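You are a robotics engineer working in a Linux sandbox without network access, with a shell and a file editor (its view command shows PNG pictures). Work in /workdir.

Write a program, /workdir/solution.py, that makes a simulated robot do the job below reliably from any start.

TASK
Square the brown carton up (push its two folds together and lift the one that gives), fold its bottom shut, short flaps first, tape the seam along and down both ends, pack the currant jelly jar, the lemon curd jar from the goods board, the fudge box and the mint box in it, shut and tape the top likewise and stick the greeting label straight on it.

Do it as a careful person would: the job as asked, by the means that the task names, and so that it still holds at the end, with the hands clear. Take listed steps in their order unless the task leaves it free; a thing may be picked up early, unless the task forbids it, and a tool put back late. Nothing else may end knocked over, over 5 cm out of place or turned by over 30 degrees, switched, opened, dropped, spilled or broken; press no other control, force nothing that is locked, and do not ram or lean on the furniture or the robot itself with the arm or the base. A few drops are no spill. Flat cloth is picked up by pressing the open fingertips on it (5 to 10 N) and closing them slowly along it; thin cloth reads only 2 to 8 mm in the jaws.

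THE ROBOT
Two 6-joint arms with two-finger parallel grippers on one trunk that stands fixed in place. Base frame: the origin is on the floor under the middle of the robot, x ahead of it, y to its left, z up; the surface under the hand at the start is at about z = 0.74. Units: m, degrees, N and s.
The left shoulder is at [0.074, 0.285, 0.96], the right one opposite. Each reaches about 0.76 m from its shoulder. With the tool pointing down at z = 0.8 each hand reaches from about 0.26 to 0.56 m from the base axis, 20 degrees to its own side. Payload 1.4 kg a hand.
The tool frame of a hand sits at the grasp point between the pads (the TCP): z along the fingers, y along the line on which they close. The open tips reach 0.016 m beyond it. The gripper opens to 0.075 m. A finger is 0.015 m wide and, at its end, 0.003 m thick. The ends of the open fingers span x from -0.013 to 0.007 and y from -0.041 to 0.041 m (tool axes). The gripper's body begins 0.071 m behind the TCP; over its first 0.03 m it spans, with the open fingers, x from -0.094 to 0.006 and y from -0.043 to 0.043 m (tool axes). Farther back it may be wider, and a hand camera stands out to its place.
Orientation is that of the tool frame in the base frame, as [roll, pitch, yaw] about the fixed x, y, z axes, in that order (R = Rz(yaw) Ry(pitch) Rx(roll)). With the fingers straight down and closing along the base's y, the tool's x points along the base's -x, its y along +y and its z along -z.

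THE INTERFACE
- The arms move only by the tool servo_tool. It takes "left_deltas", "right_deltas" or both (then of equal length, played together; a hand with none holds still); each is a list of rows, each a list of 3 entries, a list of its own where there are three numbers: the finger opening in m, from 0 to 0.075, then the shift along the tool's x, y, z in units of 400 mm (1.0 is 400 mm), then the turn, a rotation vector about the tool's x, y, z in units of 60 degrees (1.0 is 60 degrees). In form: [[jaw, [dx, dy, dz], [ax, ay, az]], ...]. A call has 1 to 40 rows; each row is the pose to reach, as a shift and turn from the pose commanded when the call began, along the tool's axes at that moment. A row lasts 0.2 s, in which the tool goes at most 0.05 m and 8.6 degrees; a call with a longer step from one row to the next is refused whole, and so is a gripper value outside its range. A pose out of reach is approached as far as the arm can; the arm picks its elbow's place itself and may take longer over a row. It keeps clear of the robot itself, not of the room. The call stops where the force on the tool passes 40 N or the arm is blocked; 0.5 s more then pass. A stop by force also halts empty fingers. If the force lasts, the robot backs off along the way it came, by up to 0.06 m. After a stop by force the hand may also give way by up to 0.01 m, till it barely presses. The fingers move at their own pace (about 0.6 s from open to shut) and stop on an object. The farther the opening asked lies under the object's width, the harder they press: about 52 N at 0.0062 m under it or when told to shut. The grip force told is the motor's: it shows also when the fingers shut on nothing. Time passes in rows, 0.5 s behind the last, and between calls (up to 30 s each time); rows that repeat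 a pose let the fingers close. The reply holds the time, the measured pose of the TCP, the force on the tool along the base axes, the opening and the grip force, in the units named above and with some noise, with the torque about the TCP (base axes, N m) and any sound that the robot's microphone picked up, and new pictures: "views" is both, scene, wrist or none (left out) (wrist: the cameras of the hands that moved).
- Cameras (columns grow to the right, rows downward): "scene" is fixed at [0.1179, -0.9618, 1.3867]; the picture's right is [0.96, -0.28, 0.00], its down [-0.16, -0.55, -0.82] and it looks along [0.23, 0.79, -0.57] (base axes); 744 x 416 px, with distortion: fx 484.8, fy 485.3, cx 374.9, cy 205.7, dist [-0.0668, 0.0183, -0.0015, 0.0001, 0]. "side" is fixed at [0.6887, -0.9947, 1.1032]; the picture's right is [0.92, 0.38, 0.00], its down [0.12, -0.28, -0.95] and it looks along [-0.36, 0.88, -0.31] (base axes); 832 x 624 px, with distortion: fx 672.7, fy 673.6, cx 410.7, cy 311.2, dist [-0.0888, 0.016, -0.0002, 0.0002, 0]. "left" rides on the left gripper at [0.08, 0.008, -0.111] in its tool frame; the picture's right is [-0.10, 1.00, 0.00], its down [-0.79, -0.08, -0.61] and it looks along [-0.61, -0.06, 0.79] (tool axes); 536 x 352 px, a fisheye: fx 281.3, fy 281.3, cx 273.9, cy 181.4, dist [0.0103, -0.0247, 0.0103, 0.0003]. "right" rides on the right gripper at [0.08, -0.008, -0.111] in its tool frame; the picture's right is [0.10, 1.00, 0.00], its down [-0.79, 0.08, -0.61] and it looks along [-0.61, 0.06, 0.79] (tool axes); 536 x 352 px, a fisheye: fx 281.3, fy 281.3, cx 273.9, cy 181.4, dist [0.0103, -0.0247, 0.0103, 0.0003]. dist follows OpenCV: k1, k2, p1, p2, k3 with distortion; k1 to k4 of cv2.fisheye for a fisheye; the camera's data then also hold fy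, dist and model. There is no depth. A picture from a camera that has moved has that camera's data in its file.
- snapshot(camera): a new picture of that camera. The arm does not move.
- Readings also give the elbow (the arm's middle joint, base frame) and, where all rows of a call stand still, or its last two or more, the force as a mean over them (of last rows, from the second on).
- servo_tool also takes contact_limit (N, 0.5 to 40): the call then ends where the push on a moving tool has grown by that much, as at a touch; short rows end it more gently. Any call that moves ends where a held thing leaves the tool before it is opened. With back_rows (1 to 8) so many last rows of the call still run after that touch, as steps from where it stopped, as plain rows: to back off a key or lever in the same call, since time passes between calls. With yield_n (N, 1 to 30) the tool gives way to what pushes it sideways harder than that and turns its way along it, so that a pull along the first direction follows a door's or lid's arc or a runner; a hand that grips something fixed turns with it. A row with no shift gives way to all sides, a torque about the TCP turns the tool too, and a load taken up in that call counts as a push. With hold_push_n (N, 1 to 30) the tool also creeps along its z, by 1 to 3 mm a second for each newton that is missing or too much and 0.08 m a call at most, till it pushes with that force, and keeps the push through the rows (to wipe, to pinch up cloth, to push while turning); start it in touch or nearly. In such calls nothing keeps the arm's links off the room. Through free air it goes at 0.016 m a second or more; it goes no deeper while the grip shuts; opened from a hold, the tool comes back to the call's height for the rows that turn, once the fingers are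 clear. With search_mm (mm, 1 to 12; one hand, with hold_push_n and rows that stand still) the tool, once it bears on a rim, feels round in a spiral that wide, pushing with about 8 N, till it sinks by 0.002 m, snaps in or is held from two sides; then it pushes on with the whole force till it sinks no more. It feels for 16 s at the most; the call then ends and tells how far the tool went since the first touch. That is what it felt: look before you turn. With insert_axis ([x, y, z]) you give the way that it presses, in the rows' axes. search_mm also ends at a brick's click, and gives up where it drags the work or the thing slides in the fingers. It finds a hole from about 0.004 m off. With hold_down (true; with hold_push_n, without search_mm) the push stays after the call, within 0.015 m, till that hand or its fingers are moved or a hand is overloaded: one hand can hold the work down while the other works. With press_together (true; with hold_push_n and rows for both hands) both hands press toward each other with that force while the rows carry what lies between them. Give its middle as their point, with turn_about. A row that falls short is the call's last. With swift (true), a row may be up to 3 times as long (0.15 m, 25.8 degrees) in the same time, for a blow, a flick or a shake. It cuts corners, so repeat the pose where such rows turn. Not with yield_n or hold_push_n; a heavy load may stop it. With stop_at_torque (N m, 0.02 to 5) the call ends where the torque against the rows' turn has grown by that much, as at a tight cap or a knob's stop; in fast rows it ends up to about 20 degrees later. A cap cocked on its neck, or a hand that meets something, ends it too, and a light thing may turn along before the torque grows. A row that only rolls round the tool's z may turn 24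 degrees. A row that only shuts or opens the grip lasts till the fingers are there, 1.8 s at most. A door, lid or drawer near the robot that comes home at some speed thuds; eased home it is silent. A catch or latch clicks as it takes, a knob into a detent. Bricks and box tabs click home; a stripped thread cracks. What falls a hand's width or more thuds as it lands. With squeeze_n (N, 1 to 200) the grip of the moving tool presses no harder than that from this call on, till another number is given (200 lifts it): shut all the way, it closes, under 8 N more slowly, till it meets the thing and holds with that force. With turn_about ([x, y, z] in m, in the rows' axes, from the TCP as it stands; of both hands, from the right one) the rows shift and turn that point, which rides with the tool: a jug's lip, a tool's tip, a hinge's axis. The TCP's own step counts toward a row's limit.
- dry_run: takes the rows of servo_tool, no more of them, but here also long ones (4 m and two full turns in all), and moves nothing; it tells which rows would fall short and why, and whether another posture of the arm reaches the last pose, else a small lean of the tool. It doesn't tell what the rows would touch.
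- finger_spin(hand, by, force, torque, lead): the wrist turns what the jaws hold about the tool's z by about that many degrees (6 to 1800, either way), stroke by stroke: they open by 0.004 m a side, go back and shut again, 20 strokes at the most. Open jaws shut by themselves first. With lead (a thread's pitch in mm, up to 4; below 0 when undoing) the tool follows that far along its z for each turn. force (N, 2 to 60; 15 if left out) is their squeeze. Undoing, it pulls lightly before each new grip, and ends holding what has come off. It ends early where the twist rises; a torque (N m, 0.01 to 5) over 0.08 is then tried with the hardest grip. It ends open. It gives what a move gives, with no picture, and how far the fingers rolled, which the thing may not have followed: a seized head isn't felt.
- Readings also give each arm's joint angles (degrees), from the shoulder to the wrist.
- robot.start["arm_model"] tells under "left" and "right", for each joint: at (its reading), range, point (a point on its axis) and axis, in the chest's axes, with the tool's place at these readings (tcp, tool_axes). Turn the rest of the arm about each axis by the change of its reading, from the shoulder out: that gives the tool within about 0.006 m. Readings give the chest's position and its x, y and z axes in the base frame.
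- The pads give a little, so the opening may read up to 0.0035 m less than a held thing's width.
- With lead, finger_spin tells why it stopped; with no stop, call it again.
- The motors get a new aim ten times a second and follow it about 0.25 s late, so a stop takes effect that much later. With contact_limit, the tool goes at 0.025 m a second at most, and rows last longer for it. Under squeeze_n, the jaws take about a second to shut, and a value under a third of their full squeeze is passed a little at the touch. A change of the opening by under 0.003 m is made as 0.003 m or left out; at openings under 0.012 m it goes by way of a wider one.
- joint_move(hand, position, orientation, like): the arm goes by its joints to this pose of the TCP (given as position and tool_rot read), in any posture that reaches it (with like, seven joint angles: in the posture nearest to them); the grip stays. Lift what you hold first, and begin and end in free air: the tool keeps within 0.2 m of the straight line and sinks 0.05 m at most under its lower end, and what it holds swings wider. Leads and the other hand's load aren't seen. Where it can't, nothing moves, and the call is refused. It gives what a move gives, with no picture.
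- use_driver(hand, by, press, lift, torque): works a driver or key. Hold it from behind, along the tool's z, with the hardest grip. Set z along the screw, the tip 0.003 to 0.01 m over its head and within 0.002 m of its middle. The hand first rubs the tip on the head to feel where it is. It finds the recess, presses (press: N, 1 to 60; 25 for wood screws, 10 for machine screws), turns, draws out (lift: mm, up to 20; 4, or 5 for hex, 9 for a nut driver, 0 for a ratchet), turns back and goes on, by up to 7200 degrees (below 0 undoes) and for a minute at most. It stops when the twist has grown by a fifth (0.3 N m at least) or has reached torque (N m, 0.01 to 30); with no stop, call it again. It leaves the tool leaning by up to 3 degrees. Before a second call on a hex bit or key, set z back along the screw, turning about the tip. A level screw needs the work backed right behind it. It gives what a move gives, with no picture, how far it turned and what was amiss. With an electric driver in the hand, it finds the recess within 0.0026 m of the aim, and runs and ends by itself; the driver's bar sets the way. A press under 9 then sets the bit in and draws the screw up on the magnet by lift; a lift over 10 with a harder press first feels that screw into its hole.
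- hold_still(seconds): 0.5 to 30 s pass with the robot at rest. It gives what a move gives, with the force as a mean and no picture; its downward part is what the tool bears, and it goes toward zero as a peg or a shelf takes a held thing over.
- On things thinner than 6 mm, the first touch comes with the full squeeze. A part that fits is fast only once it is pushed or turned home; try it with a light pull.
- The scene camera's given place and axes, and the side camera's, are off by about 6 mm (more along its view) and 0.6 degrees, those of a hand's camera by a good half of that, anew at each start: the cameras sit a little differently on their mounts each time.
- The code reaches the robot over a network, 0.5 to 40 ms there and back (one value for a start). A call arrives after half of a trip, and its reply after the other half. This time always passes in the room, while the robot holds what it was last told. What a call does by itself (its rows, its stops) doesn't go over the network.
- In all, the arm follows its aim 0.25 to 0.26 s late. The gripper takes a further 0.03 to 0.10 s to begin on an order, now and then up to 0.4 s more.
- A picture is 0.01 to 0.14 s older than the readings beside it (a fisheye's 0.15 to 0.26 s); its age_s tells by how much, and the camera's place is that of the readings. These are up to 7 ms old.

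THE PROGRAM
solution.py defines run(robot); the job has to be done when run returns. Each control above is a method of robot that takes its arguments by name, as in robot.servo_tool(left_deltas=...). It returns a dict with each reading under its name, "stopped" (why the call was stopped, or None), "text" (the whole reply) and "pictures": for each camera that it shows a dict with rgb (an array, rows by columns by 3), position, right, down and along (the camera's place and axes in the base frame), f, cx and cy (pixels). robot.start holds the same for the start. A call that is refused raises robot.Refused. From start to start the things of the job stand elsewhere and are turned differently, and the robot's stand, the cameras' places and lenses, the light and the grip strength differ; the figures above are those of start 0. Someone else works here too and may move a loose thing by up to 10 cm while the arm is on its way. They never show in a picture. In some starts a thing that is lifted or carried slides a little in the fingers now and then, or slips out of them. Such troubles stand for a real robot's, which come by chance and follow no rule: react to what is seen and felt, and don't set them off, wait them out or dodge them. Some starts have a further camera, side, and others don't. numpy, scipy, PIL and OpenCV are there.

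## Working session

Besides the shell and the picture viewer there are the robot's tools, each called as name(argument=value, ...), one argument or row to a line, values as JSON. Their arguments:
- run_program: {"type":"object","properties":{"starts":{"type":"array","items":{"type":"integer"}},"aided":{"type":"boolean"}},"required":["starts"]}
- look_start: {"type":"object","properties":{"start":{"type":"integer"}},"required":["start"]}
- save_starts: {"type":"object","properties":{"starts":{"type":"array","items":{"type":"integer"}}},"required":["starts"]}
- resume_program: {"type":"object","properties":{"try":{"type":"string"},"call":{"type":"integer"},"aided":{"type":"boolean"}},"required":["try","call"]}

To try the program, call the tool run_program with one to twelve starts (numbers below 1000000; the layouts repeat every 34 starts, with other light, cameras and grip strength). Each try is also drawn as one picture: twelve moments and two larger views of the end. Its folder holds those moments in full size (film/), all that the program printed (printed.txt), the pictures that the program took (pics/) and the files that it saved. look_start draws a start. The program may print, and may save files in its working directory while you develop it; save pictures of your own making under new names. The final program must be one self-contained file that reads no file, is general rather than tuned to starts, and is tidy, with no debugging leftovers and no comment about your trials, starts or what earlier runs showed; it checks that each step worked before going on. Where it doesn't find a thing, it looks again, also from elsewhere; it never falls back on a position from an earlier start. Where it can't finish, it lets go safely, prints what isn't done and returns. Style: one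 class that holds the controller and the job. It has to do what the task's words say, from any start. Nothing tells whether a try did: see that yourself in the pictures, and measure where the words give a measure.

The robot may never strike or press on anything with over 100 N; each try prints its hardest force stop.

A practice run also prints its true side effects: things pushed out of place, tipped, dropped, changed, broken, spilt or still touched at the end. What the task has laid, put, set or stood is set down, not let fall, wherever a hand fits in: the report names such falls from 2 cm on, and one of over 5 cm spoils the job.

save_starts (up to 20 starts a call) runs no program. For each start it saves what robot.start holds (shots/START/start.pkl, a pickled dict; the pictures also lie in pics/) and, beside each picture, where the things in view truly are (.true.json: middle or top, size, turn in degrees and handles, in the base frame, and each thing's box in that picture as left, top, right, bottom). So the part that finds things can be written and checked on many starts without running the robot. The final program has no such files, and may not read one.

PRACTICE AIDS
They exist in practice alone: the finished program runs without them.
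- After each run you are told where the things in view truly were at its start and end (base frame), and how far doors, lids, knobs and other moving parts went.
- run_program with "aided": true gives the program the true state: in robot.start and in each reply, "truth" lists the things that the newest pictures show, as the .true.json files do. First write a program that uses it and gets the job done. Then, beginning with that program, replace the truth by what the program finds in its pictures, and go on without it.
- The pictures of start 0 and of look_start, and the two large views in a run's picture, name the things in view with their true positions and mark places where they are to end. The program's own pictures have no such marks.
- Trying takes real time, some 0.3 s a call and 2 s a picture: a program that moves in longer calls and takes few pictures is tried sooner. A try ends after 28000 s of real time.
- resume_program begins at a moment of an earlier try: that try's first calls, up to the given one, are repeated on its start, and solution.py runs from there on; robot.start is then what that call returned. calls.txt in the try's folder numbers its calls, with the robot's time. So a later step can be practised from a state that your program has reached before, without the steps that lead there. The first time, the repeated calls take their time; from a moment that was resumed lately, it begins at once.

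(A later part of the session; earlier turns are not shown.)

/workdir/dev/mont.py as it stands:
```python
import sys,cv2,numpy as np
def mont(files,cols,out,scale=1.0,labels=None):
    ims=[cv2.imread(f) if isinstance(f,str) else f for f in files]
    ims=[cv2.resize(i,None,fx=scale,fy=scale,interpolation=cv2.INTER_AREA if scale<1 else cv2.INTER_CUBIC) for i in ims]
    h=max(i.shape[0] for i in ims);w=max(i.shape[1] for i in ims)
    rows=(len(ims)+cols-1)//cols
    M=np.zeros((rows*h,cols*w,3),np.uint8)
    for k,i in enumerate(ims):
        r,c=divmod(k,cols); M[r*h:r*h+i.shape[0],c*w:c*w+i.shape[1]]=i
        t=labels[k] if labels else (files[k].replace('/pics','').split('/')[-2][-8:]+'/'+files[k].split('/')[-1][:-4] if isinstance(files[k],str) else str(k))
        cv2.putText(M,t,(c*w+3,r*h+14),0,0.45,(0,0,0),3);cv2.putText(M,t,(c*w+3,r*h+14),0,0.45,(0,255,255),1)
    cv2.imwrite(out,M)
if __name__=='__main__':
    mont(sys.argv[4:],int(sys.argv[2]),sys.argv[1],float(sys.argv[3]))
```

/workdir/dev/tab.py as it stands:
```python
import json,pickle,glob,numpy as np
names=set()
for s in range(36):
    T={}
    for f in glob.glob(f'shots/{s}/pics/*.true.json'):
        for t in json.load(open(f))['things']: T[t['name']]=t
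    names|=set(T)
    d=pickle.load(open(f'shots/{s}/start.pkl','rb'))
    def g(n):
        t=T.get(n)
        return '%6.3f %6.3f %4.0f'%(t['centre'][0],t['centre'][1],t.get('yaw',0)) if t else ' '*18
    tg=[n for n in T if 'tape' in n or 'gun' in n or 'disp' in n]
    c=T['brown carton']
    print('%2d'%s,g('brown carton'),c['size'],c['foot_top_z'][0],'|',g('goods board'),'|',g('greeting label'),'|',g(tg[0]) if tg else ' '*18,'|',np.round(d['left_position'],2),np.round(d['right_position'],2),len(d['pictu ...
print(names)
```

View /workdir/tmp/m1.png

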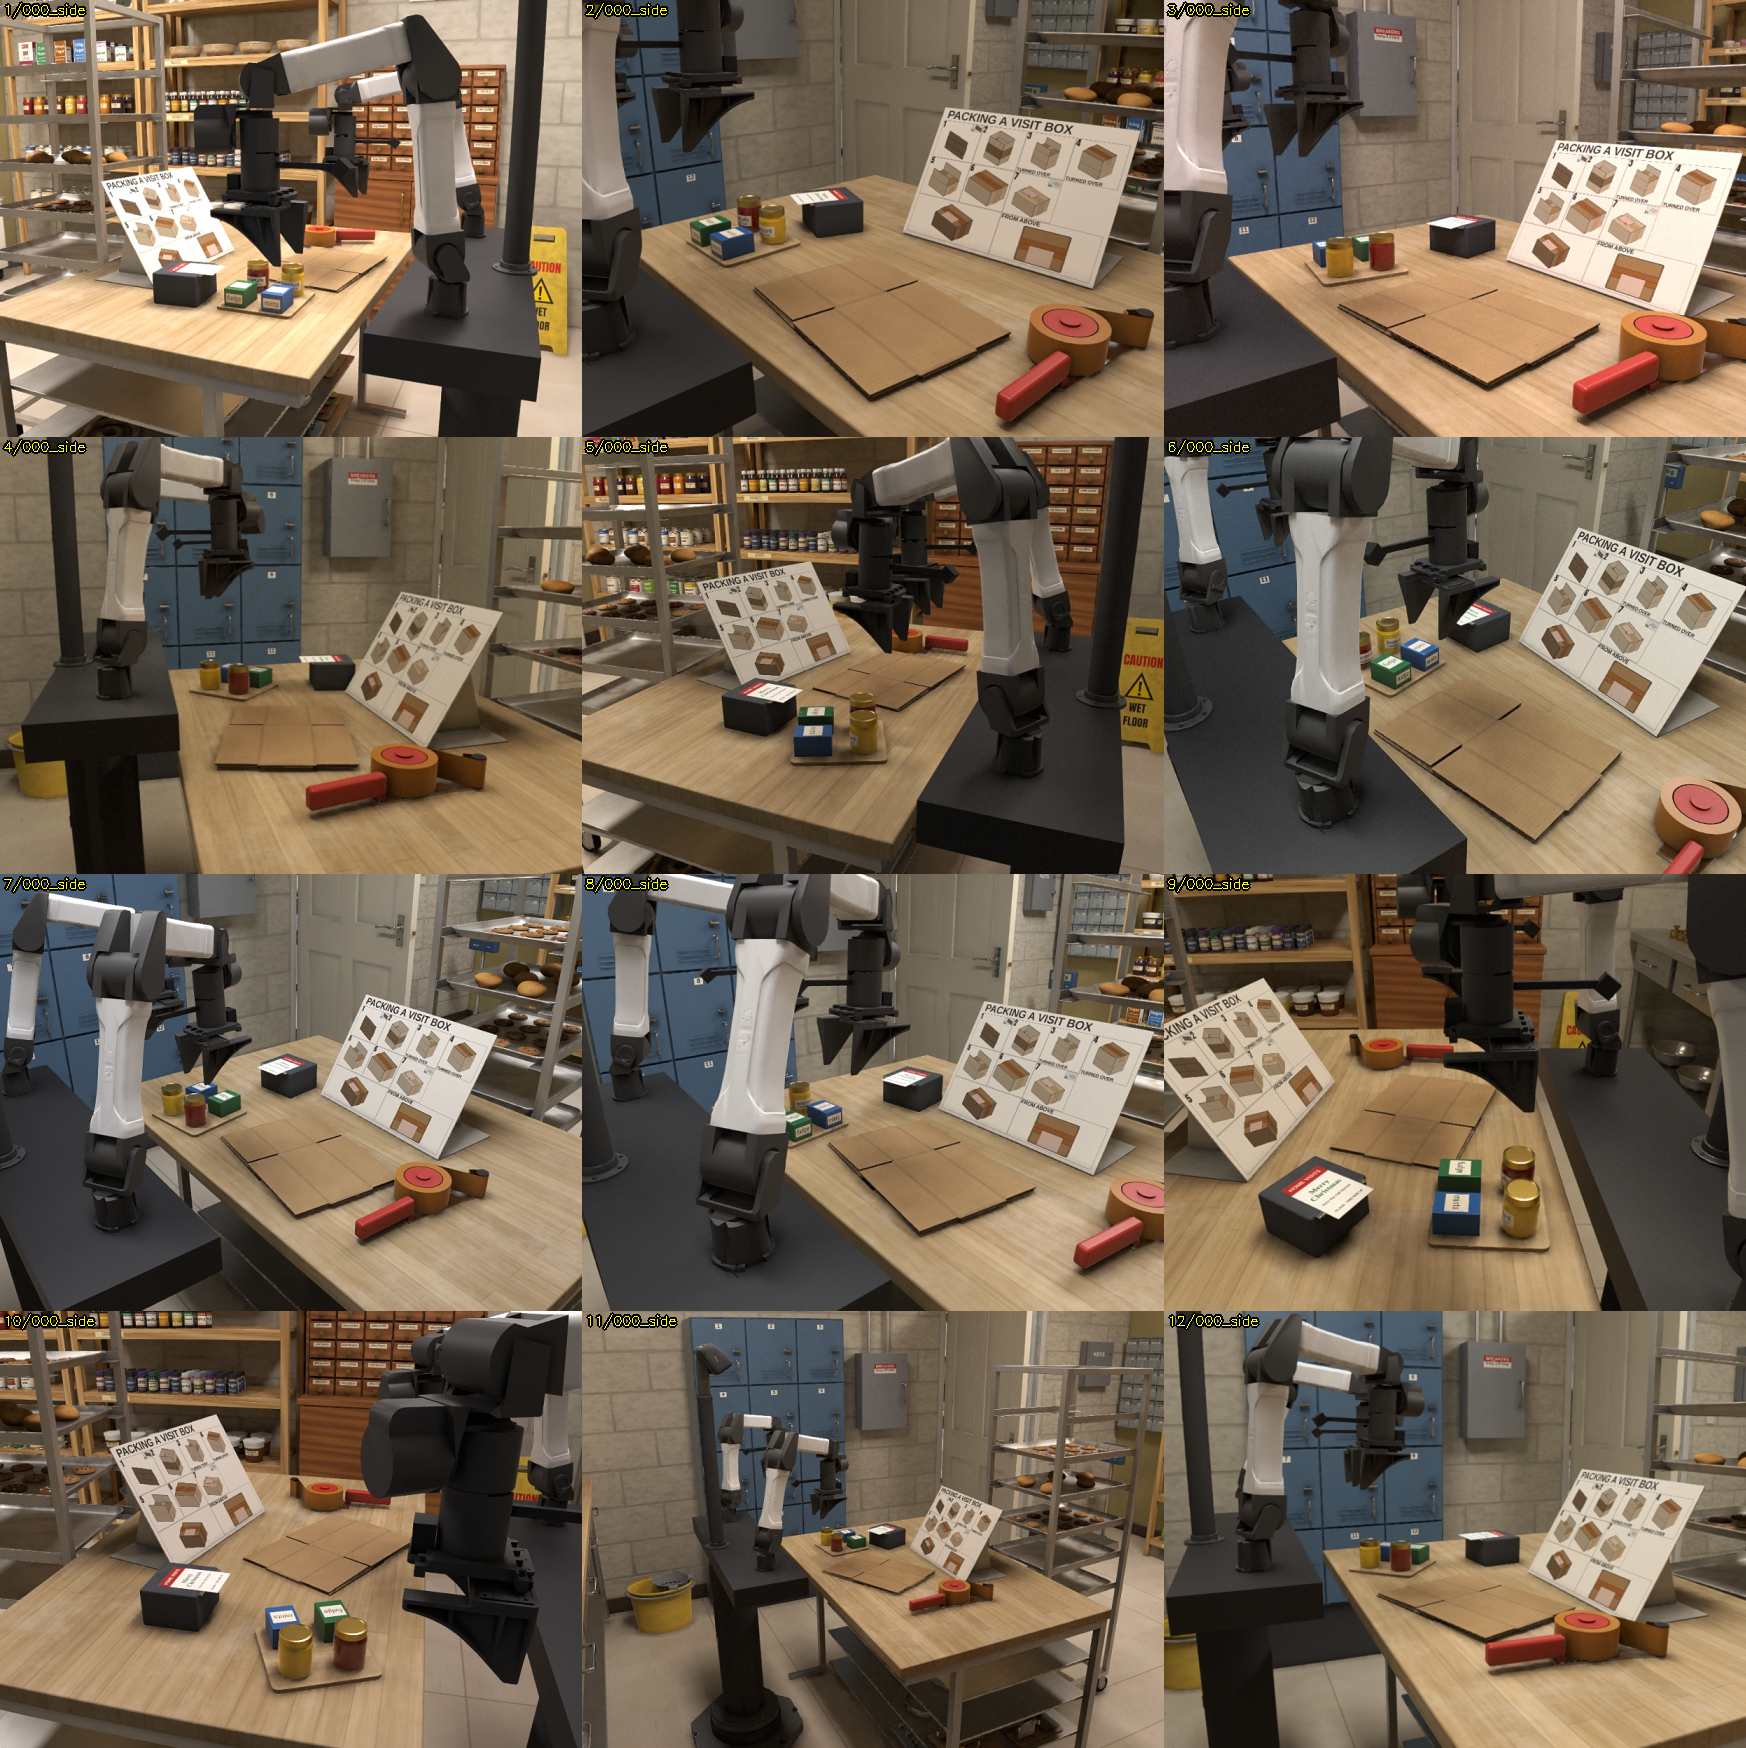

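```bash
cd /workdir; sed -i "s/c=T\['brown carton'\]/c=T.get('brown carton',{'size':0,'foot_top_z':[0]})/" dev/tab.py; sed -i "s/c\['size'\],c\['foot_top_z'\]\[0\],//" dev/tab.py; python3 dev/tab.py; python3 - <<'E'
import cv2
a=cv2.imread('/workdir/shots/2/pics/000_side.png')[140:430,450:790]
b=cv2.imread('/workdir/shots/8/pics/000_side.png')[170:440,500:830]
import sys; sys.path.insert(0,'/workdir/dev')
from mont import mont
mont([a,b],2,'/workdir/tmp/m1.png',2.8)
E
```

```text
 0  0.391 -0.289 -108 |  0.280  0.001  -64 |  0.549  0.003  -98 |                    | [0.27 0.02 0.98] [ 0.28 -0.27  0.98] 4 (416, 744) (352, 536) fisheye
 1  0.463 -0.175  -98 |                    |  0.646  0.109  -83 |                    | [0.28 0.45 0.98] [ 0.34 -0.2   0.98] 4 (416, 744) (352, 536) fisheye
 2  0.469 -0.221  -98 |  0.456  0.099  -90 |  0.635  0.065 -111 |                    | [0.28 0.44 0.97] [ 0.25 -0.12  1.03] 4 (416, 744) (352, 536) fisheye
 3  0.469 -0.156  -86 |  0.463  0.115  170 |  0.710  0.081  -79 |                    | [0.27 0.46 0.98] [ 0.26 -0.09  1.02] 4 (416, 744) (352, 536) fisheye
 4  0.413 -0.193 -105 |  0.348  0.110  136 |  0.586  0.091 -100 |                    | [0.3  0.13 1.01] [ 0.25 -0.11  1.03] 4 (416, 744) (352, 536) fisheye
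 5  0.472 -0.186 -101 |  0.424  0.123  115 |  0.596  0.100  -92 |                    | [0.3  0.15 0.98] [ 0.31 -0.12  0.98] 4 (416, 744) (352, 536) fisheye
 6  0.376 -0.155  -81 |                    |  0.594  0.102  -87 |                    | [0.27 0.46 0.98] [ 0.3  -0.15  0.98] 4 (416, 744) (352, 536) fisheye
 7                    |  0.448  0.138  100 |  0.707  0.126  -83 |                    | [0.34 0.2  0.98] [ 0.31 -0.11  0.98] 4 (416, 744) (352, 536) fisheye
 8  0.501 -0.069  -99 |  0.392  0.183    7 |  0.684  0.122  -78 |                    | [0.29 0.15 0.99] [ 0.32 -0.11  0.99] 4 (416, 744) (352, 536) fisheye
 9  0.450 -0.252 -107 |  0.300 -0.015   87 |  0.541  0.032 -120 |                    | [0.27 0.06 1.  ] [ 0.31 -0.24  1.02] 4 (416, 744) (352, 536) fisheye
10  0.568 -0.224 -118 |  0.499  0.125   26 |  0.740  0.054  -89 |                    | [0.27 0.45 1.02] [ 0.29 -0.16  0.98] 4 (416, 744) (352, 536) fisheye
11  0.473 -0.178  -63 |  0.493  0.086   97 |  0.660  0.023  -72 |                    | [0.27 0.44 1.01] [ 0.31 -0.13  0.98] 4 (416, 744) (352, 536) fisheye
12  0.466 -0.235  -72 |  0.418  0.059  138 |  0.666  0.025  -86 |                    | [0.32 0.1  0.98] [ 0.28 -0.18  1.  ] 4 (416, 744) (352, 536) fisheye
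13  0.395 -0.176  -68 |  0.315  0.099  -16 |  0.552  0.072 -111 |                    | [0.31 0.11 0.98] [ 0.29 -0.17  1.02] 4 (416, 744) (352, 536) fisheye
14  0.467 -0.196  -95 |                    |  0.576  0.062  -97 |                    | [0.28 0.44 1.01] [ 0.33 -0.22  0.98] 4 (416, 744) (352, 536) fisheye
15  0.434 -0.245  -83 |                    |  0.589 -0.018  -90 |                    | [0.29 0.42 0.98] [ 0.31 -0.24  1.02] 4 (416, 744) (352, 536) fisheye
16  0.386 -0.028  -87 |  0.312  0.229  -18 |  0.561  0.192  -84 |                    | [0.29 0.27 0.98] [ 0.27 -0.03  0.98] 4 (416, 744) (352, 536) fisheye
17  0.399 -0.242 -120 |                    |  0.587  0.047  -89 |                    | [0.29 0.42 1.  ] [ 0.28 -0.18  1.02] 4 (416, 744) (352, 536) fisheye
18  0.398 -0.110  161 |  0.302  0.204  109 |  0.567  0.206 -103 |                    | [0.34 0.21 0.98] [ 0.27 -0.07  0.98] 4 (416, 744) (352, 536) fisheye
19  0.402 -0.176 -106 |  0.389  0.092  -76 |  0.629  0.114  -91 |                    | [0.3  0.14 1.01] [ 0.29 -0.16  0.98] 4 (416, 744) (352, 536) fisheye
20  0.349 -0.160  -65 |  0.311  0.094  173 |  0.515  0.081  -65 |                    | [0.32 0.1  0.98] [ 0.31 -0.13  0.98] 4 (416, 744) (352, 536) fisheye
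21  0.389 -0.080  -75 |  0.334  0.186  -88 |  0.535  0.188 -100 |                    | [0.34 0.27 0.98] [ 0.27 -0.06  0.98] 4 (416, 744) (352, 536) fisheye
22  0.506 -0.133  -83 |                    |  0.635  0.167 -111 |                    | [0.24 0.48 1.02] [ 0.31 -0.12  0.98] 4 (416, 744) (352, 536) fisheye
23  0.502 -0.148  -68 |                    |  0.695  0.085  -79 |                    | [0.27 0.46 0.97] [ 0.3  -0.15  0.98] 4 (416, 744) (352, 536) fisheye
24  0.360 -0.164  -88 |  0.372  0.160  129 |  0.565  0.111  -76 |                    | [0.3  0.15 0.98] [ 0.31 -0.11  0.98] 4 (416, 744) (352, 536) fisheye
25  0.390 -0.267 -100 |  0.341  0.039   35 |  0.569 -0.010  -78 |                    | [0.3  0.41 0.98] [ 0.27 -0.19  1.02] 4 (416, 744) (352, 536) fisheye
26  0.372 -0.094  -62 |  0.259  0.195 -175 |  0.513  0.164  -94 |                    | [0.29 0.16 0.98] [ 0.27 -0.08  1.02] 4 (416, 744) (352, 536) fisheye
27  0.479 -0.176  -99 |                    |  0.610  0.105  -98 |                    | [0.27 0.45 1.02] [ 0.34 -0.2   0.98] 4 (416, 744) (352, 536) fisheye
28  0.438 -0.169 -107 |  0.344  0.108  -39 |  0.553  0.078  -98 |                    | [0.3  0.14 0.99] [ 0.29 -0.17  0.99] 4 (416, 744) (352, 536) fisheye
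29  0.500 -0.206  -95 |                    |  0.629  0.045  -75 |                    | [0.28 0.44 0.98] [ 0.32 -0.23  0.98] 4 (416, 744) (352, 536) fisheye
30  0.492 -0.063  -94 |  0.410  0.264 -112 |  0.633  0.217  -93 |                    | [0.31 0.24 0.98] [ 0.27 -0.03  0.98] 4 (416, 744) (352, 536) fisheye
31  0.529 -0.105  -98 |                    |  0.751  0.132  -87 |                    | [0.25 0.48 0.98] [ 0.32 -0.11  0.98] 4 (416, 744) (352, 536) fisheye
32  0.463 -0.048 -110 |  0.524  0.230    3 |  0.689  0.215  -82 |                    | [0.35 0.27 0.98] [ 0.27 -0.05  0.98] 4 (416, 744) (352, 536) fisheye
33  0.453 -0.216  -78 |                    |  0.637  0.060  -89 |                    | [0.27 0.44 1.  ] [ 0.33 -0.21  0.98] 4 (416, 744) (352, 536) fisheye
34  0.391 -0.289 -108 |  0.280  0.001  -64 |  0.549  0.003  -98 |                    | [ 0.27 -0.    1.  ] [ 0.3  -0.26  0.98] 4 (416, 744) (352, 536) fisheye
35  0.463 -0.175  -98 |                    |  0.646  0.109  -83 |                    | [0.27 0.45 0.97] [ 0.35 -0.23  0.98] 4 (416, 744) (352, 536) fisheye
{'brown carton right bottom flap', 'brown carton back wall', 'label feeder', 'brown carton inside', 'brown carton front bottom flap', 'greeting label', 'brown carton', 'brown carton left top flap', 'lemon curd jar', 'goods board', 'brown carton left bottom flap', 'brown carton back bottom flap', 'brown carton right wall', 'currant jelly jar', 'brown carton back top flap', 'fudge box', 'brown carton left wall', 'brown carton front top flap', 'mint box', 'brown carton right top flap'}
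```

View /workdir/tmp/m1.png

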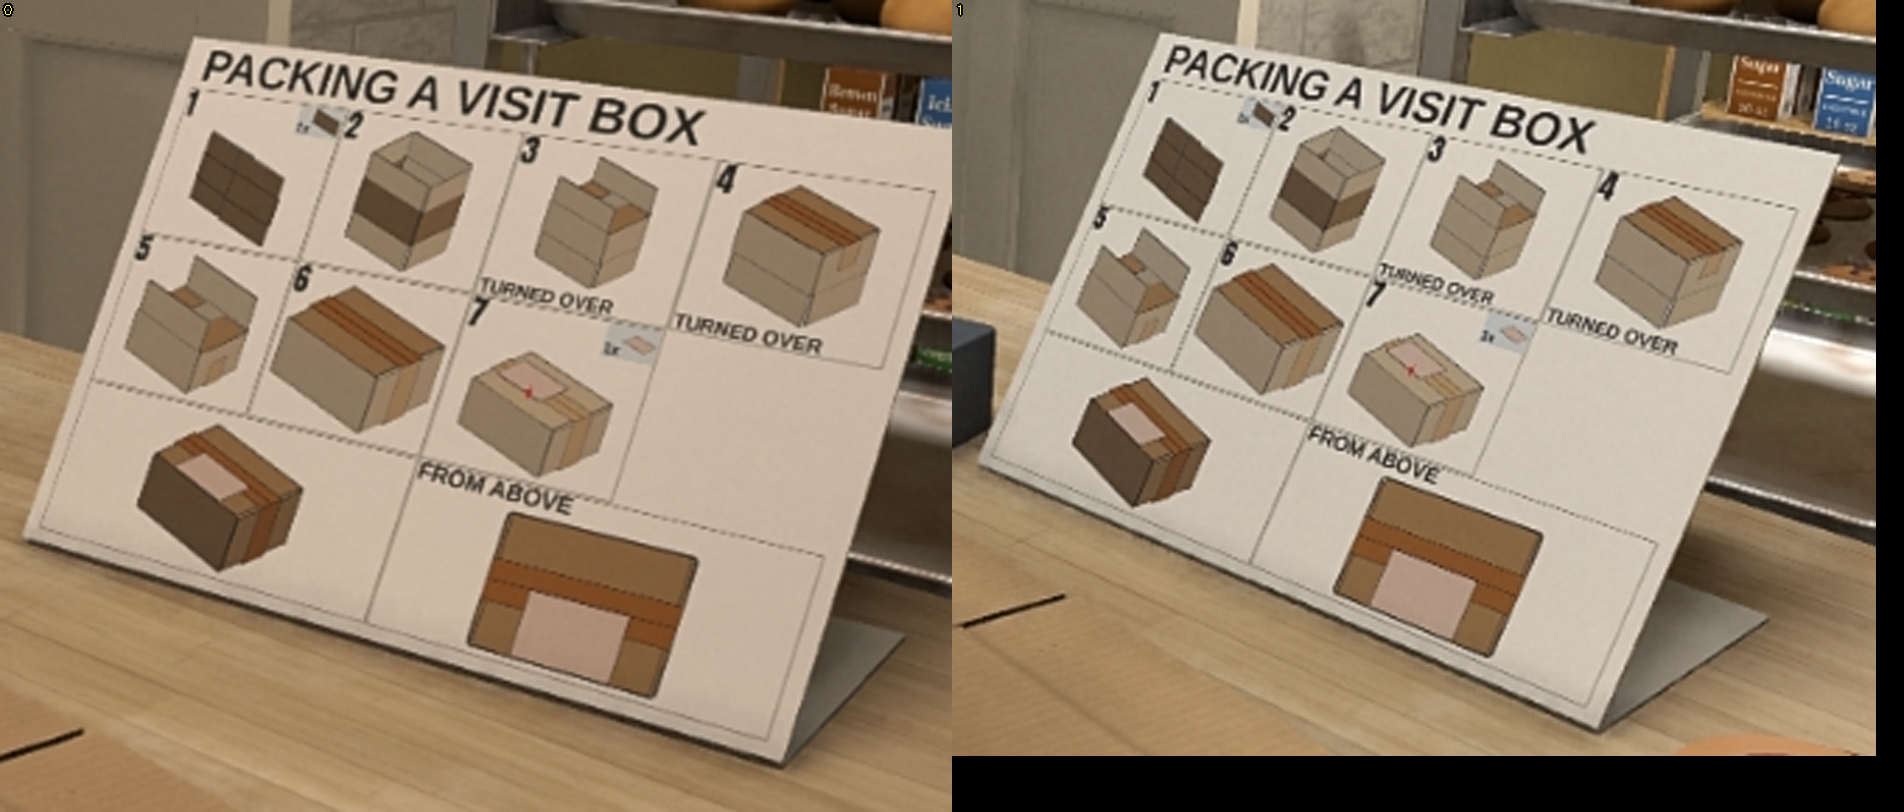

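look_start(
  start=8,
)

```text
time: 0.0
left_position: [0.2945, 0.1549, 0.9862]
left_tool_rot: [-179.5, 0.0, 179.8]
left_ft_force: [-0.4, 0.8, -0.2]
left_torque: [-0.05, -0.03, -0.01]
left_width: 0.0751
left_grasp_force: 0.0
left_joint angles: [27.3, 8.9, 0.0, 93.5, 77.4, 89.6, 27.1]
left_elbow: [0.114, 0.272, 1.2209]
right_position: [0.3167, -0.1058, 0.9864]
right_tool_rot: [179.2, 0.3, -179.9]
right_ft_force: [1.4, -0.7, -0.4]
right_torque: [0.01, 0.0, 0.01]
right_width: 0.0751
right_grasp_force: 0.0
right_joint angles: [32.7, 18.4, 0.0, 81.6, 79.3, 89.5, 32.6]
right_elbow: [0.1469, -0.2439, 1.21]
chest position: [0.0001, 0.0001, 0.9599]
chest axes: [[1.0, 0.0, 0.0], [0.0, 1.0, 0.0], [0.0, 0.0, 1.0]]
pictures: runs/003_start8/pics/000_scene.png, runs/003_start8/pics/000_right.png, runs/003_start8/pics/000_left.png, runs/003_start8/pics/000_side.png
```

```bash
cd /workdir; cat > solution.py <<'E'
import os, sys, time
def run(robot):
    print(os.getcwd(), sys.version)
    print([a for a in dir(robot) if not a.startswith('_')])
    t=time.time()
    r=robot.servo_tool(right_deltas=[[0.075,[0,0,0.02*i],[0,0,0]] for i in range(1,6)])
    print(time.time()-t); print(r['text']); print(r.keys())
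    t=time.time()
    r=robot.servo_tool(right_deltas=[[0.0,[0,0,0],[0,0,0]] for i in range(1,41)])
    print(time.time()-t); print(r['text'])
    t=time.time()
    r=robot.snapshot(camera='right')
    print(time.time()-t); print(r['text']); print(r.keys()); print(r.get('truth'))
    r=robot.dry_run(right_deltas=[[0.0,[-1.0,0,0],[0,0,0]]])
    print(r['text']); print(r.keys())
E
```

```text
(no output)
```

run_program(
  starts=[4],
  aided=true,
)

```text
start 4: the program ran to its end; ended at 11 s after 4 calls; force stops 0; side effects: none; picture: runs/004_start4/film.png
truly, at the start (base frame, m): brown carton middle [0.413, -0.193, 0.742], turned -105.0 degrees; currant jelly jar middle [0.348, 0.045, 0.784], turned 136.0 degrees; brown carton inside top [0.37, -0.181, 0.818], turned -105.0 degrees; lemon curd jar middle [0.283, 0.108, 0.784], turned 136.0 degrees; fudge box middle [0.414, 0.113, 0.769], turned 136.0 degrees; mint box middle [0.349, 0.176, 0.769], turned 136.0 degrees; greeting label middle [0.586, 0.091, 0.815], turned -100.0 degrees; goods board middle [0.348, 0.11, 0.744], turned 136.0 degrees; brown carton left bottom flap middle [0.339, -0.141, 0.748], turned to 0.0 degrees (shut 90.0, open 0.0); brown carton front bottom flap middle [0.327, -0.169, 0.742], turned to 0.0 degrees (shut 90.0, open 0.0); brown carton left wall middle [0.421, -0.164, 0.748], turned to 2.0 degrees (shut 90.0, open 0.0); brown carton back bottom flap middle [0.287, -0.314, 0.751], turned to 0.0 degrees (shut 90.0, open 0.0); brown carton right bottom flap middle [0.283, -0.344, 0.744], turned to -0.0 degrees (shut 90.0, open 0.0); brown carton back wall middle [0.373, -0.337, 0.751], turned to 178.0 degrees (shut 90.0, open 0.0); brown carton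 left top flap middle [0.503, -0.186, 0.748], turned to 0.0 degrees (shut 90.0, open 0.0); label feeder middle [0.611, 0.086, 0.777], turned -100.0 degrees
truly, at the end (base frame, m): brown carton middle [0.413, -0.193, 0.742], turned -105.0 degrees; currant jelly jar middle [0.348, 0.045, 0.784], turned 136.0 degrees; brown carton inside top [0.37, -0.181, 0.818], turned -105.0 degrees; lemon curd jar middle [0.283, 0.108, 0.784], turned 136.0 degrees; fudge box middle [0.414, 0.113, 0.769], turned 136.0 degrees; mint box middle [0.349, 0.176, 0.769], turned 136.0 degrees; greeting label middle [0.586, 0.091, 0.815], turned -100.0 degrees; brown carton left bottom flap middle [0.339, -0.141, 0.748], turned to 0.0 degrees (shut 90.0, open 0.0); brown carton front bottom flap middle [0.327, -0.169, 0.742], turned to 0.0 degrees (shut 90.0, open 0.0); goods board middle [0.348, 0.11, 0.744], turned 136.0 degrees; brown carton left wall middle [0.421, -0.164, 0.748], turned to 2.0 degrees (shut 90.0, open 0.0); brown carton back bottom flap middle [0.287, -0.314, 0.751], turned to 0.0 degrees (shut 90.0, open 0.0); brown carton right bottom flap middle [0.283, -0.344, 0.744], turned to -0.0 degrees (shut 90.0, open 0.0); brown carton back wall middle [0.373, -0.337, 0.751], turned to 178.0 degrees (shut 90.0, open 0.0); brown carton left top flap middle [0.503, -0.186, 0.748], turned to 0.0 degrees (shut 90.0, open 0.0); brown carton front top flap middle [0.498, -0.216, 0.742], turned to 0.0 degrees (shut 90.0, open 0.0)
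truly, parts that move: brown carton left bottom flap turns from 90 (shut) to 0 (open) degrees: 0 at the start, 0 to 0 on the way, 0 at the end; brown carton front bottom flap turns from 90 (shut) to 0 (open) degrees: 0 at the start, 0 to 0 on the way, 0 at the end; brown carton left wall turns from 90 (shut) to 0 (open) degrees: 2 at the start, 2 to 2 on the way, 2 at the end; brown carton back bottom flap turns from 90 (shut) to 0 (open) degrees: 0 at the start, 0 to 0 on the way, 0 at the end; brown carton right bottom flap turns from 90 (shut) to 0 (open) degrees: -0 at the start, -0 to -0 on the way, -0 at the end; brown carton back wall turns from 90 (shut) to 0 (open) degrees: 178 at the start, 178 to 178 on the way, 178 at the end; brown carton left top flap turns from 90 (shut) to 0 (open) degrees: 0 at the start, 0 to 0 on the way, 0 at the end; brown carton front top flap turns from 90 (shut) to 0 (open) degrees: 0 at the start, 0 to 0 on the way, 0 at the end
42], 'yaw': 136.0, 'tilt': 0, 'foot_top_z': [0.748, 0.79]}, {'name': 'mint box', 'centre': [0.349, 0.176, 0.769], 'size': [0.05, 0.07, 0.042], 'yaw': 136.0, 'tilt': 0, 'foot_top_z': [0.748, 0.79]}, {'name': 'greeting label', 'centre': [0.586, 0.091, 0.815], 'size': [0.076, 0.114, 0.0], 'yaw': -100.0, 'tilt': 0, 'foot_top_z': [0.814, 0.816]}, {'name': 'brown carton left bottom flap', 'centre': [0.339, -0.141, 0.748], 'handles': [[0.304, -0.156, 0.749]], 'moves': 'turns', 'axis': [-0.27, -0.96, 0.03], 'pivot': [0.376, -0.151, 0.748], 'now': 0.0, 'shut_open': [90.0, 0.0]}, {'name': 'brown carton front bottom flap', 'centre': [0.327, -0.169, 0.742], 'handles': [[0.307, -0.128, 0.742]], 'moves': 'turns', 'axis': [0.27, 0.96, 0.0], 'pivot': [0.364, -0.179, 0.742], 'now': 0.0, 'shut_open': [90.0, 0.0]}, {'name':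 'goods board', 'centre': [0.348, 0.11, 0.744], 'size': [0.18, 0.18, 0.008], 'yaw': 136.0, 'tilt': 0, 'foot_top_z': [0.74, 0.748]}, {'name': 'brown carton left wall', 'centre': [0.421, -0.164, 0.748], 'moves': 'turns', 'axis': [-0.96, 0.27, 0.0], 'pivot': [0.401, -0.236, 0.749], 'now': 2.0, 'shut_open': [90.0, 0.0]}, {'name': 'brown carton back bottom flap', 'centre': [0.287, -0.314, 0.751], 'handles': [[0.25, -0.339, 0.751]], 'moves': 'turns', 'axis': [-0.27, -0.96, 0.0], 'pivot': [0.324, -0.324, 0.751], 'now': 0.0, 'shut_open': [90.0, 0.0]}, {'name': 'brown carton right bottom flap', 'centre': [0.283, -0.344, 0.744], 'handles': [[0.261, -0.313, 0.743]], 'moves': 'turns', 'axis': [0.27, 0.96, -0.03], 'pivot': [0.32, -0.354, 0.744], 'now': -0.0, 'shut_open': [90.0, 0.0]}, {'name': 'brown carton back wall', 'centre': [0.373, -0.337, 0.751], 'moves': 'turns', 'axis': [-0.96, 0.27, 0.0], 'pivot': [0.345, -0.438, 0.749], 'now': 178.0, 'shut_open': [90.0, 0.0]}, {'name': 'brown carton left top flap', 'centre': [0.503, -0.186, 0.748], 'handles': [[0.531, -0.194, 0.748]], 'moves': 'turns', 'axis': [0.27, 0.96, -0.03], 'pivot': [0.466, -0.176, 0.748], 'now': 0.0, 'shut_open': [90.0, 0.0]}, {'name': 'brown carton front top flap', 'centre': [0.498, -0.216, 0.742], 'handles': [[0.527, -0.224, 0.742]], 'moves': 'turns', 'axis': [-0.27, -0.96, 0.0], 'pivot': [0.461, -0.206, 0.742], 'now': 0.0, 'shut_open': [90.0, 0.0]}]
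right hand would fall short: row 1 (row 1: joint 4 at its end (1 is at the shoulder); short by 0.261 m and 0.0 degrees; no clear posture reaches the last pose from here)
dict_keys(['stopped', 'text', 'right hand would fall short', 'truth', 'pictures'])
```

```bash
cd /workdir; ls -R runs | head -60; cat runs/004_start4/calls.txt; cut -c1-400 runs/004_start4/printed.txt
```

```text
runs:
003_start8
004_start4

runs/003_start8:
pics

runs/003_start8/pics:
000_left.json
000_left.png
000_right.json
000_right.png
000_scene.json
000_scene.png
000_side.json
000_side.png

runs/004_start4:
calls.txt
film
film.png
pics
printed.txt
solution.py

runs/004_start4/film:
00_0s.png
01_0s.png
02_0s.png
03_11s.png
04_11s.png
05_11s.png
06_11s.png
07_11s.png
08_11s.png
09_11s.png
10_11s.png
11_11s.png

runs/004_start4/pics:
000_left.json
000_left.png
000_right.json
000_right.png
000_scene.json
000_scene.png
000_side.json
000_side.png
004_right.json
004_right.png
1 1.6 s servo_tool
2 10.7 s servo_tool
3 10.8 s snapshot
4 10.8 s dry_run
/workdir/runs/004_start4 3.13.15 (main, Aug  5 2026, 12:25:43) [GCC 15.3.0]
['Refused', 'start']
1.1072797775268555
time: 1.6
left_position: [0.3041, 0.1347, 1.0081]
left_tool_rot: [-179.6, -0.1, 179.8]
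left_ft_force: [-0.3, -1.1, -1.4]
left_torque: [0.01, 0.01, 0.0]
left_width: 0.0751
left_grasp_force: 0.0
left_joint angles: [29.7, 13.5, 0.0, 83.1, 83.3, 89.6, 29.5]
left_elbow: [0.1309, 0.2599, 1.2172]
right_position: [0.2512, -0.1065, 0.9873]
right_tool_rot: [180.0, -0.4, -179.9]
right_ft_force: [2.5, 2.0, 2.1]
right_torque: [0.01, 0.03, 0.02]
right_width: 0.0751
right_grasp_force: 0.0
right_joint angles: [39.3, 7.3, 0.0, 95.2, 77.8, 89.7, 39.2]
right_elbow: [0.1021, -0.2661, 1.222]
right joints allow a turn about the tool's z of: [80.0, -170.0]
chest position: [0.0, -0.0, 0.96]
chest axes: [[1.0, 0.0, 0.0], [0.0, 1.0, 0.0], [0.0, 0.0, 1.0]]
dict_keys(['stopped', 'text', 'time', 'left_position', 'left_tool_rot', 'left_ft_force', 'left_torque', 'left_width', 'left_grasp_force', 'left_joint angles', 'left_elbow', 'right_position', 'right_tool_rot', 'right_ft_force', 'right_torque', 'right_width', 'right_grasp_force', 'right_joint angles', 'right_elbow', "right joints allow a turn about the tool's z of", 'chest position', 'chest axes', '
4.904186248779297
time: 10.7
left_position: [0.3041, 0.1347, 1.0081]
left_tool_rot: [-179.6, -0.1, 179.8]
left_ft_force: [-0.1, 1.4, 0.5]
left_mean force: [-0.1, 0.1, -0.14]
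left_torque: [-0.01, 0.01, 0.02]
left_width: 0.0751
left_grasp_force: 0.1
left_joint angles: [29.7, 13.5, 0.0, 83.1, 83.3, 89.6, 29.5]
left_elbow: [0.1309, 0.2599, 1.2172]
right_position: [0.2509, -0.107, 0.9875]
right_tool_rot: [180.0, -0.4, -180.0]
right_ft_force: [1.2, 1.2, -0.3]
right_mean force: [2.14, 2.11, 1.22]
right_torque: [-0.04, 0.05, -0.02]
right_width: 0.0
right_grasp_force: 38.7
right_joint angles: [39.2, 7.2, 0.0, 95.3, 77.8, 89.7, 39.2]
right_elbow: [0.1011, -0.2661, 1.2218]
right joints allow a turn about the tool's z of: [80.0, -170.0]
chest position: [0.0, -0.0, 0.96]
chest axes: [[1.0, 0.0, 0.0], [0.0, 1.0, 0.0], [0.0, 0.0, 1.0]]
1.222726821899414
taken
dict_keys(['stopped', 'text', 'taken', 'truth', 'pictures'])
[{'name': 'brown carton', 'centre': [0.413, -0.193, 0.742], 'size': [0.21, 0.101, 0.004], 'yaw': -105.0, 'tilt': 0, 'foot_top_z': [0.74, 0.743]}, {'name': 'currant jelly jar', 'centre': [0.348, 0.045, 0.784], 'size': [0.054, 0.054, 0.072], 'yaw': 136.0, 'tilt': 0, 'foot_top_z': [0.748, 0.82]}, {'name': 'brown carton inside', 'top': [0.37, -0.181, 0.818], 'size': [0.198, 0.138], 'yaw': -105.0}, {'n
right hand would fall short: row 1 (row 1: joint 4 at its end (1 is at the shoulder); short by 0.261 m and 0.0 degrees; no clear posture reaches the last pose from here)
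dict_keys(['stopped', 'text', 'right hand would fall short', 'truth', 'pictures'])
```

View /workdir/runs/004_start4/film.png

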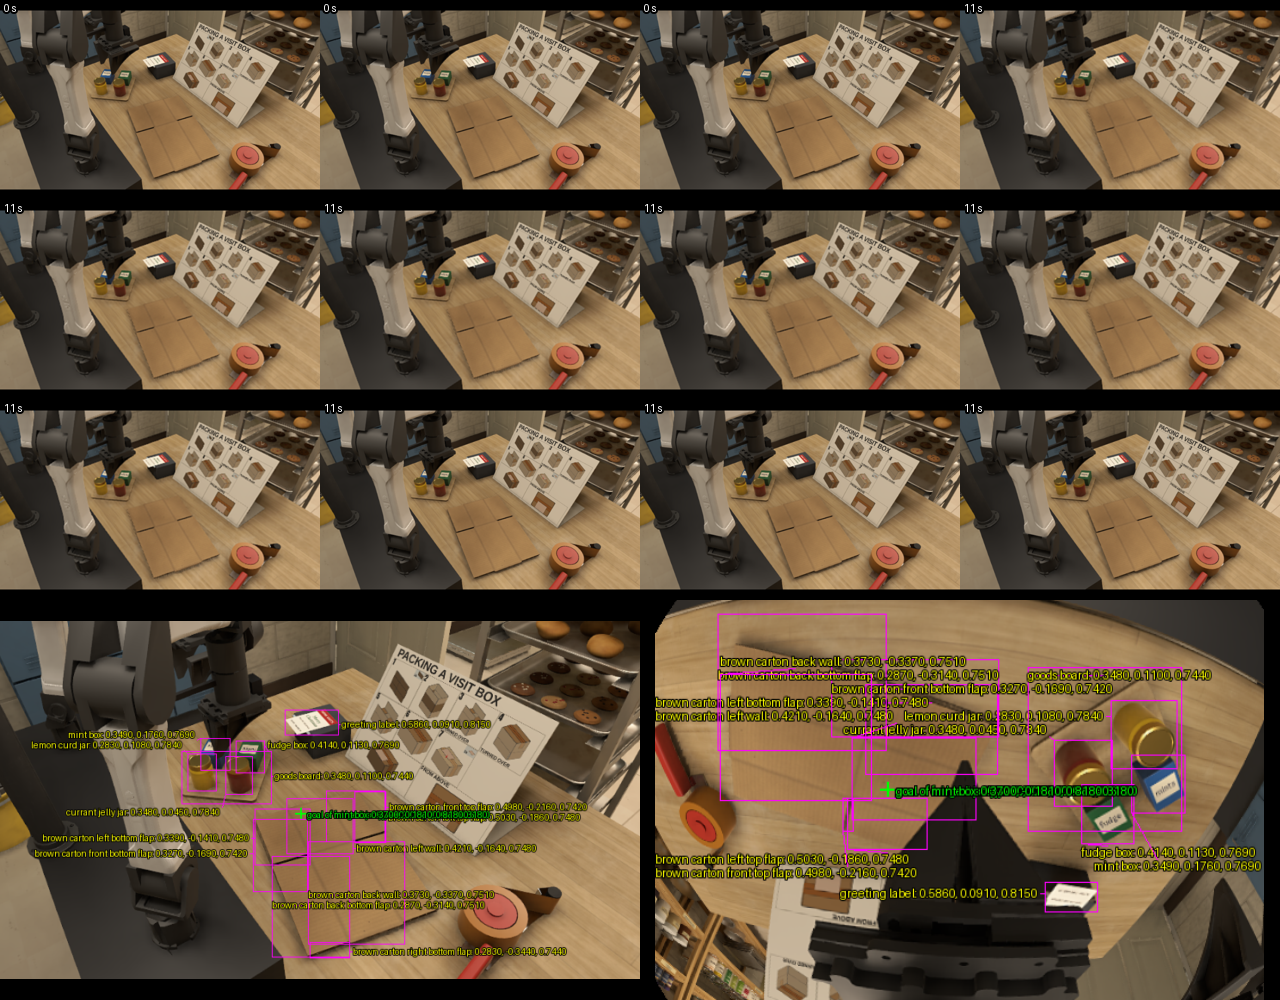

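```bash
cd /workdir
cat > dev/lib.py <<'E'
import numpy as np, cv2, pickle
from scipy.spatial.transform import Rotation as Ro
np.set_printoptions(precision=4,suppress=True,linewidth=160)
def rv(v): return Ro.from_rotvec(np.asarray(v,float)).as_matrix()
def logm(R): return Ro.from_matrix(R).as_rotvec()
def Rx(d): return rv([np.radians(d),0,0])
def Ry(d): return rv([0,np.radians(d),0])
def Rz(d): return rv([0,0,np.radians(d)])
def pose(p,R=None):
    T=np.eye(4);T[:3,3]=p
    if R is not None:T[:3,:3]=R
    return T
def inv(T):
    return pose(-T[:3,:3].T@T[:3,3],T[:3,:3].T)
def unit(v): v=np.asarray(v,float);return v/np.linalg.norm(v)
DOWN=np.diag([-1.,1,-1])
def tool(yaw=0,pitch=0,roll=0,lean=0):
    "pitch: fingers tilt away along yaw; roll about the fingers; lean: sideways tilt"
    return Rz(yaw)@Ry(-pitch)@Rx(lean)@DOWN@Rz(roll)
def reading(r,h): return pose(r[h+'_position'],Ro.from_euler('xyz',r[h+'_tool_rot'],degrees=True).as_matrix())
IDX=[0,1,3,4,5,6]
class Arm:
    def __init__(s,start,h):
        m=start['arm_model'][h]; C=np.array(start['chest position'])
        s.at=np.radians(np.array(m['at'])[IDX]); s.lim=np.radians(np.array(m['range'])[IDX])
        s.pt=np.array(m['point'])[IDX]+C; s.ax=np.array([unit(a) for a in np.array(m['axis'])[IDX]])
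        A=np.array(m['tool_axes']).T; s.T0=pose(np.array(m['tcp'])+C,Ro.from_matrix(A).as_matrix())
        s.K=[np.array([[0,-a[2],a[1]],[a[2],0,-a[0]],[-a[1],a[0],0]]) for a in s.ax]
        s.K2=[k@k for k in s.K]
    def fk(s,q,full=False):
        R=np.eye(3);p=np.zeros(3);P=[];A=[]
        for i in range(6):
            P.append(R@s.pt[i]+p);A.append(R@s.ax[i]);d=q[i]-s.at[i]
            Ri=np.eye(3)+np.sin(d)*s.K[i]+(1-np.cos(d))*s.K2[i]
            p=p+R@(s.pt[i]-Ri@s.pt[i]);R=R@Ri
        T=pose(p,R)@s.T0
        return (T,np.array(P),np.array(A)) if full else T
    def jac(s,q):
        T,P,A=s.fk(q,True)
        return T,np.vstack([np.cross(A,T[:3,3]-P).T,A.T])
    def ik(s,T,q=None,n=40):
        if q is None:
            best=None
            az=np.arctan2(T[1,3]-s.pt[0][1],T[0,3]-s.pt[0][0])*s.ax[0][2]
            for q4,q6 in ((40,0),(40,80),(40,-80),(-30,0)):
                r=s.ik(T,np.r_[az,np.radians([35,95,q4,90,q6])],n)
                if best is None or r[1]<best[1]:best=r
                if best[1]<1e-3:break
            return best
        q=np.array(q,float)
        for _ in range(n):
            F,J=s.jac(q);e=np.r_[T[:3,3]-F[:3,3],0.2*logm(T[:3,:3]@F[:3,:3].T)]
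            if np.linalg.norm(e)<1e-4:break
            J[3:]*=0.2
            d=J.T@np.linalg.solve(J@J.T+1e-4*np.eye(6),e)
            d*=min(1,0.4/np.abs(d).max())
            q=np.clip(q+d,s.lim[:,0],s.lim[:,1])
        return q,np.linalg.norm(e)
    def margin(s,q): return np.degrees(np.minimum(q-s.lim[:,0],s.lim[:,1]-q))
class Cam:
    def __init__(s,d):
        s.rgb=d.get('rgb'); s.T=pose(d['position'],Ro.from_matrix(np.array([d['right'],d['down'],d['along']]).T).as_matrix())
        s.K=np.array([[d['f'],0,d['cx']],[0,d.get('fy',d['f']),d['cy']],[0,0,1.]]); s.D=np.array(d.get('dist',[0]*5),float); s.fish=d.get('model')=='fisheye'
    def proj(s,P,T=None):
        T=s.T if T is None else T
        P=np.asarray(P,float); Q=(P.reshape(-1,3)-T[:3,3])@T[:3,:3]
        if s.fish:
            r=np.hypot(Q[:,0],Q[:,1])+1e-12; t=np.arctan2(r,Q[:,2]);t2=t*t;k=s.D
            xy=Q[:,:2]*(t*(1+t2*(k[0]+t2*(k[1]+t2*(k[2]+t2*k[3]))))/r)[:,None]
        else:
            x,y=(Q[:,:2]/np.maximum(Q[:,2:],1e-3)).T;r2=np.minimum(x*x+y*y,2);k1,k2,p1,p2,k3=s.D;g=1+r2*(k1+r2*(k2+r2*k3))
            xy=np.c_[x*g+2*p1*x*y+p2*(r2+2*x*x),y*g+p1*(r2+2*y*y)+2*p2*x*y]
        return (xy*[s.K[0,0],s.K[1,1]]+s.K[:2,2]).reshape(P.shape[:-1]+(2,))
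    def ray(s,uv):
        uv=np.asarray(uv,float).reshape(-1,1,2)
        xy=(cv2.fisheye.undistortPoints(uv,s.K,s.D) if s.fish else cv2.undistortPoints(uv,s.K,s.D)).reshape(-1,2)
        d=np.c_[xy,np.ones(len(xy))]@s.T[:3,:3].T
        return d/np.linalg.norm(d,axis=1)[:,None]
    def hit(s,uv,z):
        d=s.ray(uv);return (s.T[:3,3]+d*((z-s.T[2,3])/d[:,2])[:,None]).squeeze()
    def top(s,x0,x1,y0,y1,z,res=0.001):
        X,Y=np.meshgrid(np.arange(x1,x0,-res),np.arange(y1,y0,-res),indexing='ij')
        uv=s.proj(np.stack([X,Y,np.full_like(X,z)],-1)).astype(np.float32)
        return cv2.remap(s.rgb,uv[...,0],uv[...,1],cv2.INTER_CUBIC)
def loadcam(f):
    import json
    d=json.load(open(f.replace('.png','.json')));d['rgb']=cv2.imread(f)[...,::-1].copy();return Cam(d)
def interp(A,B,t):
    return pose(A[:3,3]+(B[:3,3]-A[:3,3])*t,rv(logm(B[:3,:3]@A[:3,:3].T)*t)@A[:3,:3])
class Bot:
    def __init__(s,robot):
        s.robot=robot;s.r=robot.start
        st=robot.start if 'arm_model' in robot.start else pickle.load(open('/workdir/shots/0/start.pkl','rb'))
        s.arm={h:Arm(st,h) for h in('left','right')}
        s.cmd={h:reading(s.r,h) for h in s.arm};s.jaw={h:(s.r[h+'_width'] if s.r[h+'_grasp_force']<5 else 0.) for h in s.arm}
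        for h in s.arm: s.jaw[h]=min(max(s.jaw[h],0),.075)
        s.n=0
    def at(s,h): return reading(s.r,h)
    def q(s,h): return np.radians(np.array(s.r[h+'_joint angles'])[IDX])
    def move(s,left=None,right=None,v=0.15,w=35,jl=None,jr=None,hold=0,**kw):
        goals={h:(g if isinstance(g,list) else [g]) for h,g in(('left',left),('right',right)) if g is not None}
        for h,j in(('left',jl),('right',jr)):
            if j is not None:
                s.jaw[h]=j
                if h not in goals: goals[h]=[s.cmd[h]]*max([1]+[len(g) for g in goals.values()])
        cur={h:s.cmd[h] for h in goals};rows={h:[] for h in goals}
        for k in range(len(next(iter(goals.values())))):
            n=max(max(np.linalg.norm(goals[h][k][:3,3]-cur[h][:3,3])/(v*.2),np.degrees(np.linalg.norm(logm(goals[h][k][:3,:3]@cur[h][:3,:3].T)))/(w*.2)) for h in goals)
            n=max(1,int(np.ceil(n-1e-6)))
            for h in goals:
                rows[h]+=[interp(cur[h],goals[h][k],(i+1)/n) for i in range(n)];cur[h]=goals[h][k]
        for h in goals: rows[h]+=[rows[h][-1]]*hold
        N=len(next(iter(rows.values())))
        for a in range(0,N,40):
            args={}
            for h in goals:
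                I=inv(s.cmd[h]);args[h+'_deltas']=[[float(s.jaw[h]),((I@T)[:3,3]/.4).tolist(),(np.degrees(logm((I@T)[:3,:3]))/60).tolist()] for T in rows[h][a:a+40]]
            s.r=s.robot.servo_tool(**args,**kw);s.n+=1
            if s.r['stopped']:
                print('STOP',s.r['stopped'])
                for h in goals:s.cmd[h]=s.at(h)
                return False
            for h in goals:s.cmd[h]=rows[h][a:a+40][-1]
        return True
    def rep(s,tag='',hs=('left','right')):
        o=f"[{s.n}] t={s.r['time']:.0f} {tag}"
        for h in hs:
            T=s.at(h);C=s.cmd[h]
            o+=f" | {h[0]} p={T[:3,3].round(3)} e={((T[:3,3]-C[:3,3])*1000).round(0)} er={np.degrees(logm(T[:3,:3]@C[:3,:3].T)).round(1)} F={s.r[h+'_ft_force']} w={s.r[h+'_width']}"
        print(o)
    def snap(s,c):
        r=s.robot.snapshot(camera=c);s.n+=1;s.truth={t['name']:t for t in r.get('truth',[])}
        return Cam(r['pictures'][c])
E
cat > dev/t1.py <<'E'
import sys;sys.path.insert(0,'/workdir/dev')
from lib import *
from mont import mont
import json
ims=[]
for s in [0,2,4,8,10,18]:
    c=loadcam(f'shots/{s}/pics/000_scene.png')
    im=c.top(0.1,1.0,-0.8,0.4,0.74,0.002)[...,::-1].copy()
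    for x in np.arange(.1,1.01,.1): cv2.line(im,(0,int((1-x)/.002)),(600,int((1-x)/.002)),(255,255,255),1) if abs(x-.5)<.01 else cv2.line(im,(0,int((1-x)/.002)),(8,int((1-x)/.002)),(255,255,255),1)
    cv2.line(im,(200,0),(200,450),(255,255,255),1)
    for y in(.3,-.3):cv2.circle(im,(int((.4-y)/.002),int((1-.06)/.002)),250,(0,255,0),1)
    ims.append(im)
mont(ims,3,'tmp/m1.png',1,[0,2,4,8,10,18].__repr__()[1:-1].split(','))
st=pickle.load(open('shots/0/start.pkl','rb'))
a=Arm(st,'right');print(a.T0,reading(st,'right'))
E
python3 dev/t1.py
```

```text
[[-1.      0.0002 -0.0007  0.2825]
 [ 0.0002  1.      0.0063 -0.2743]
 [ 0.0007  0.0063 -1.      0.9763]
 [ 0.      0.      0.      1.    ]] [[-1.     -0.     -0.      0.2827]
 [-0.      1.      0.007  -0.2742]
 [ 0.      0.007  -1.      0.9765]
 [ 0.      0.      0.      1.    ]]
```

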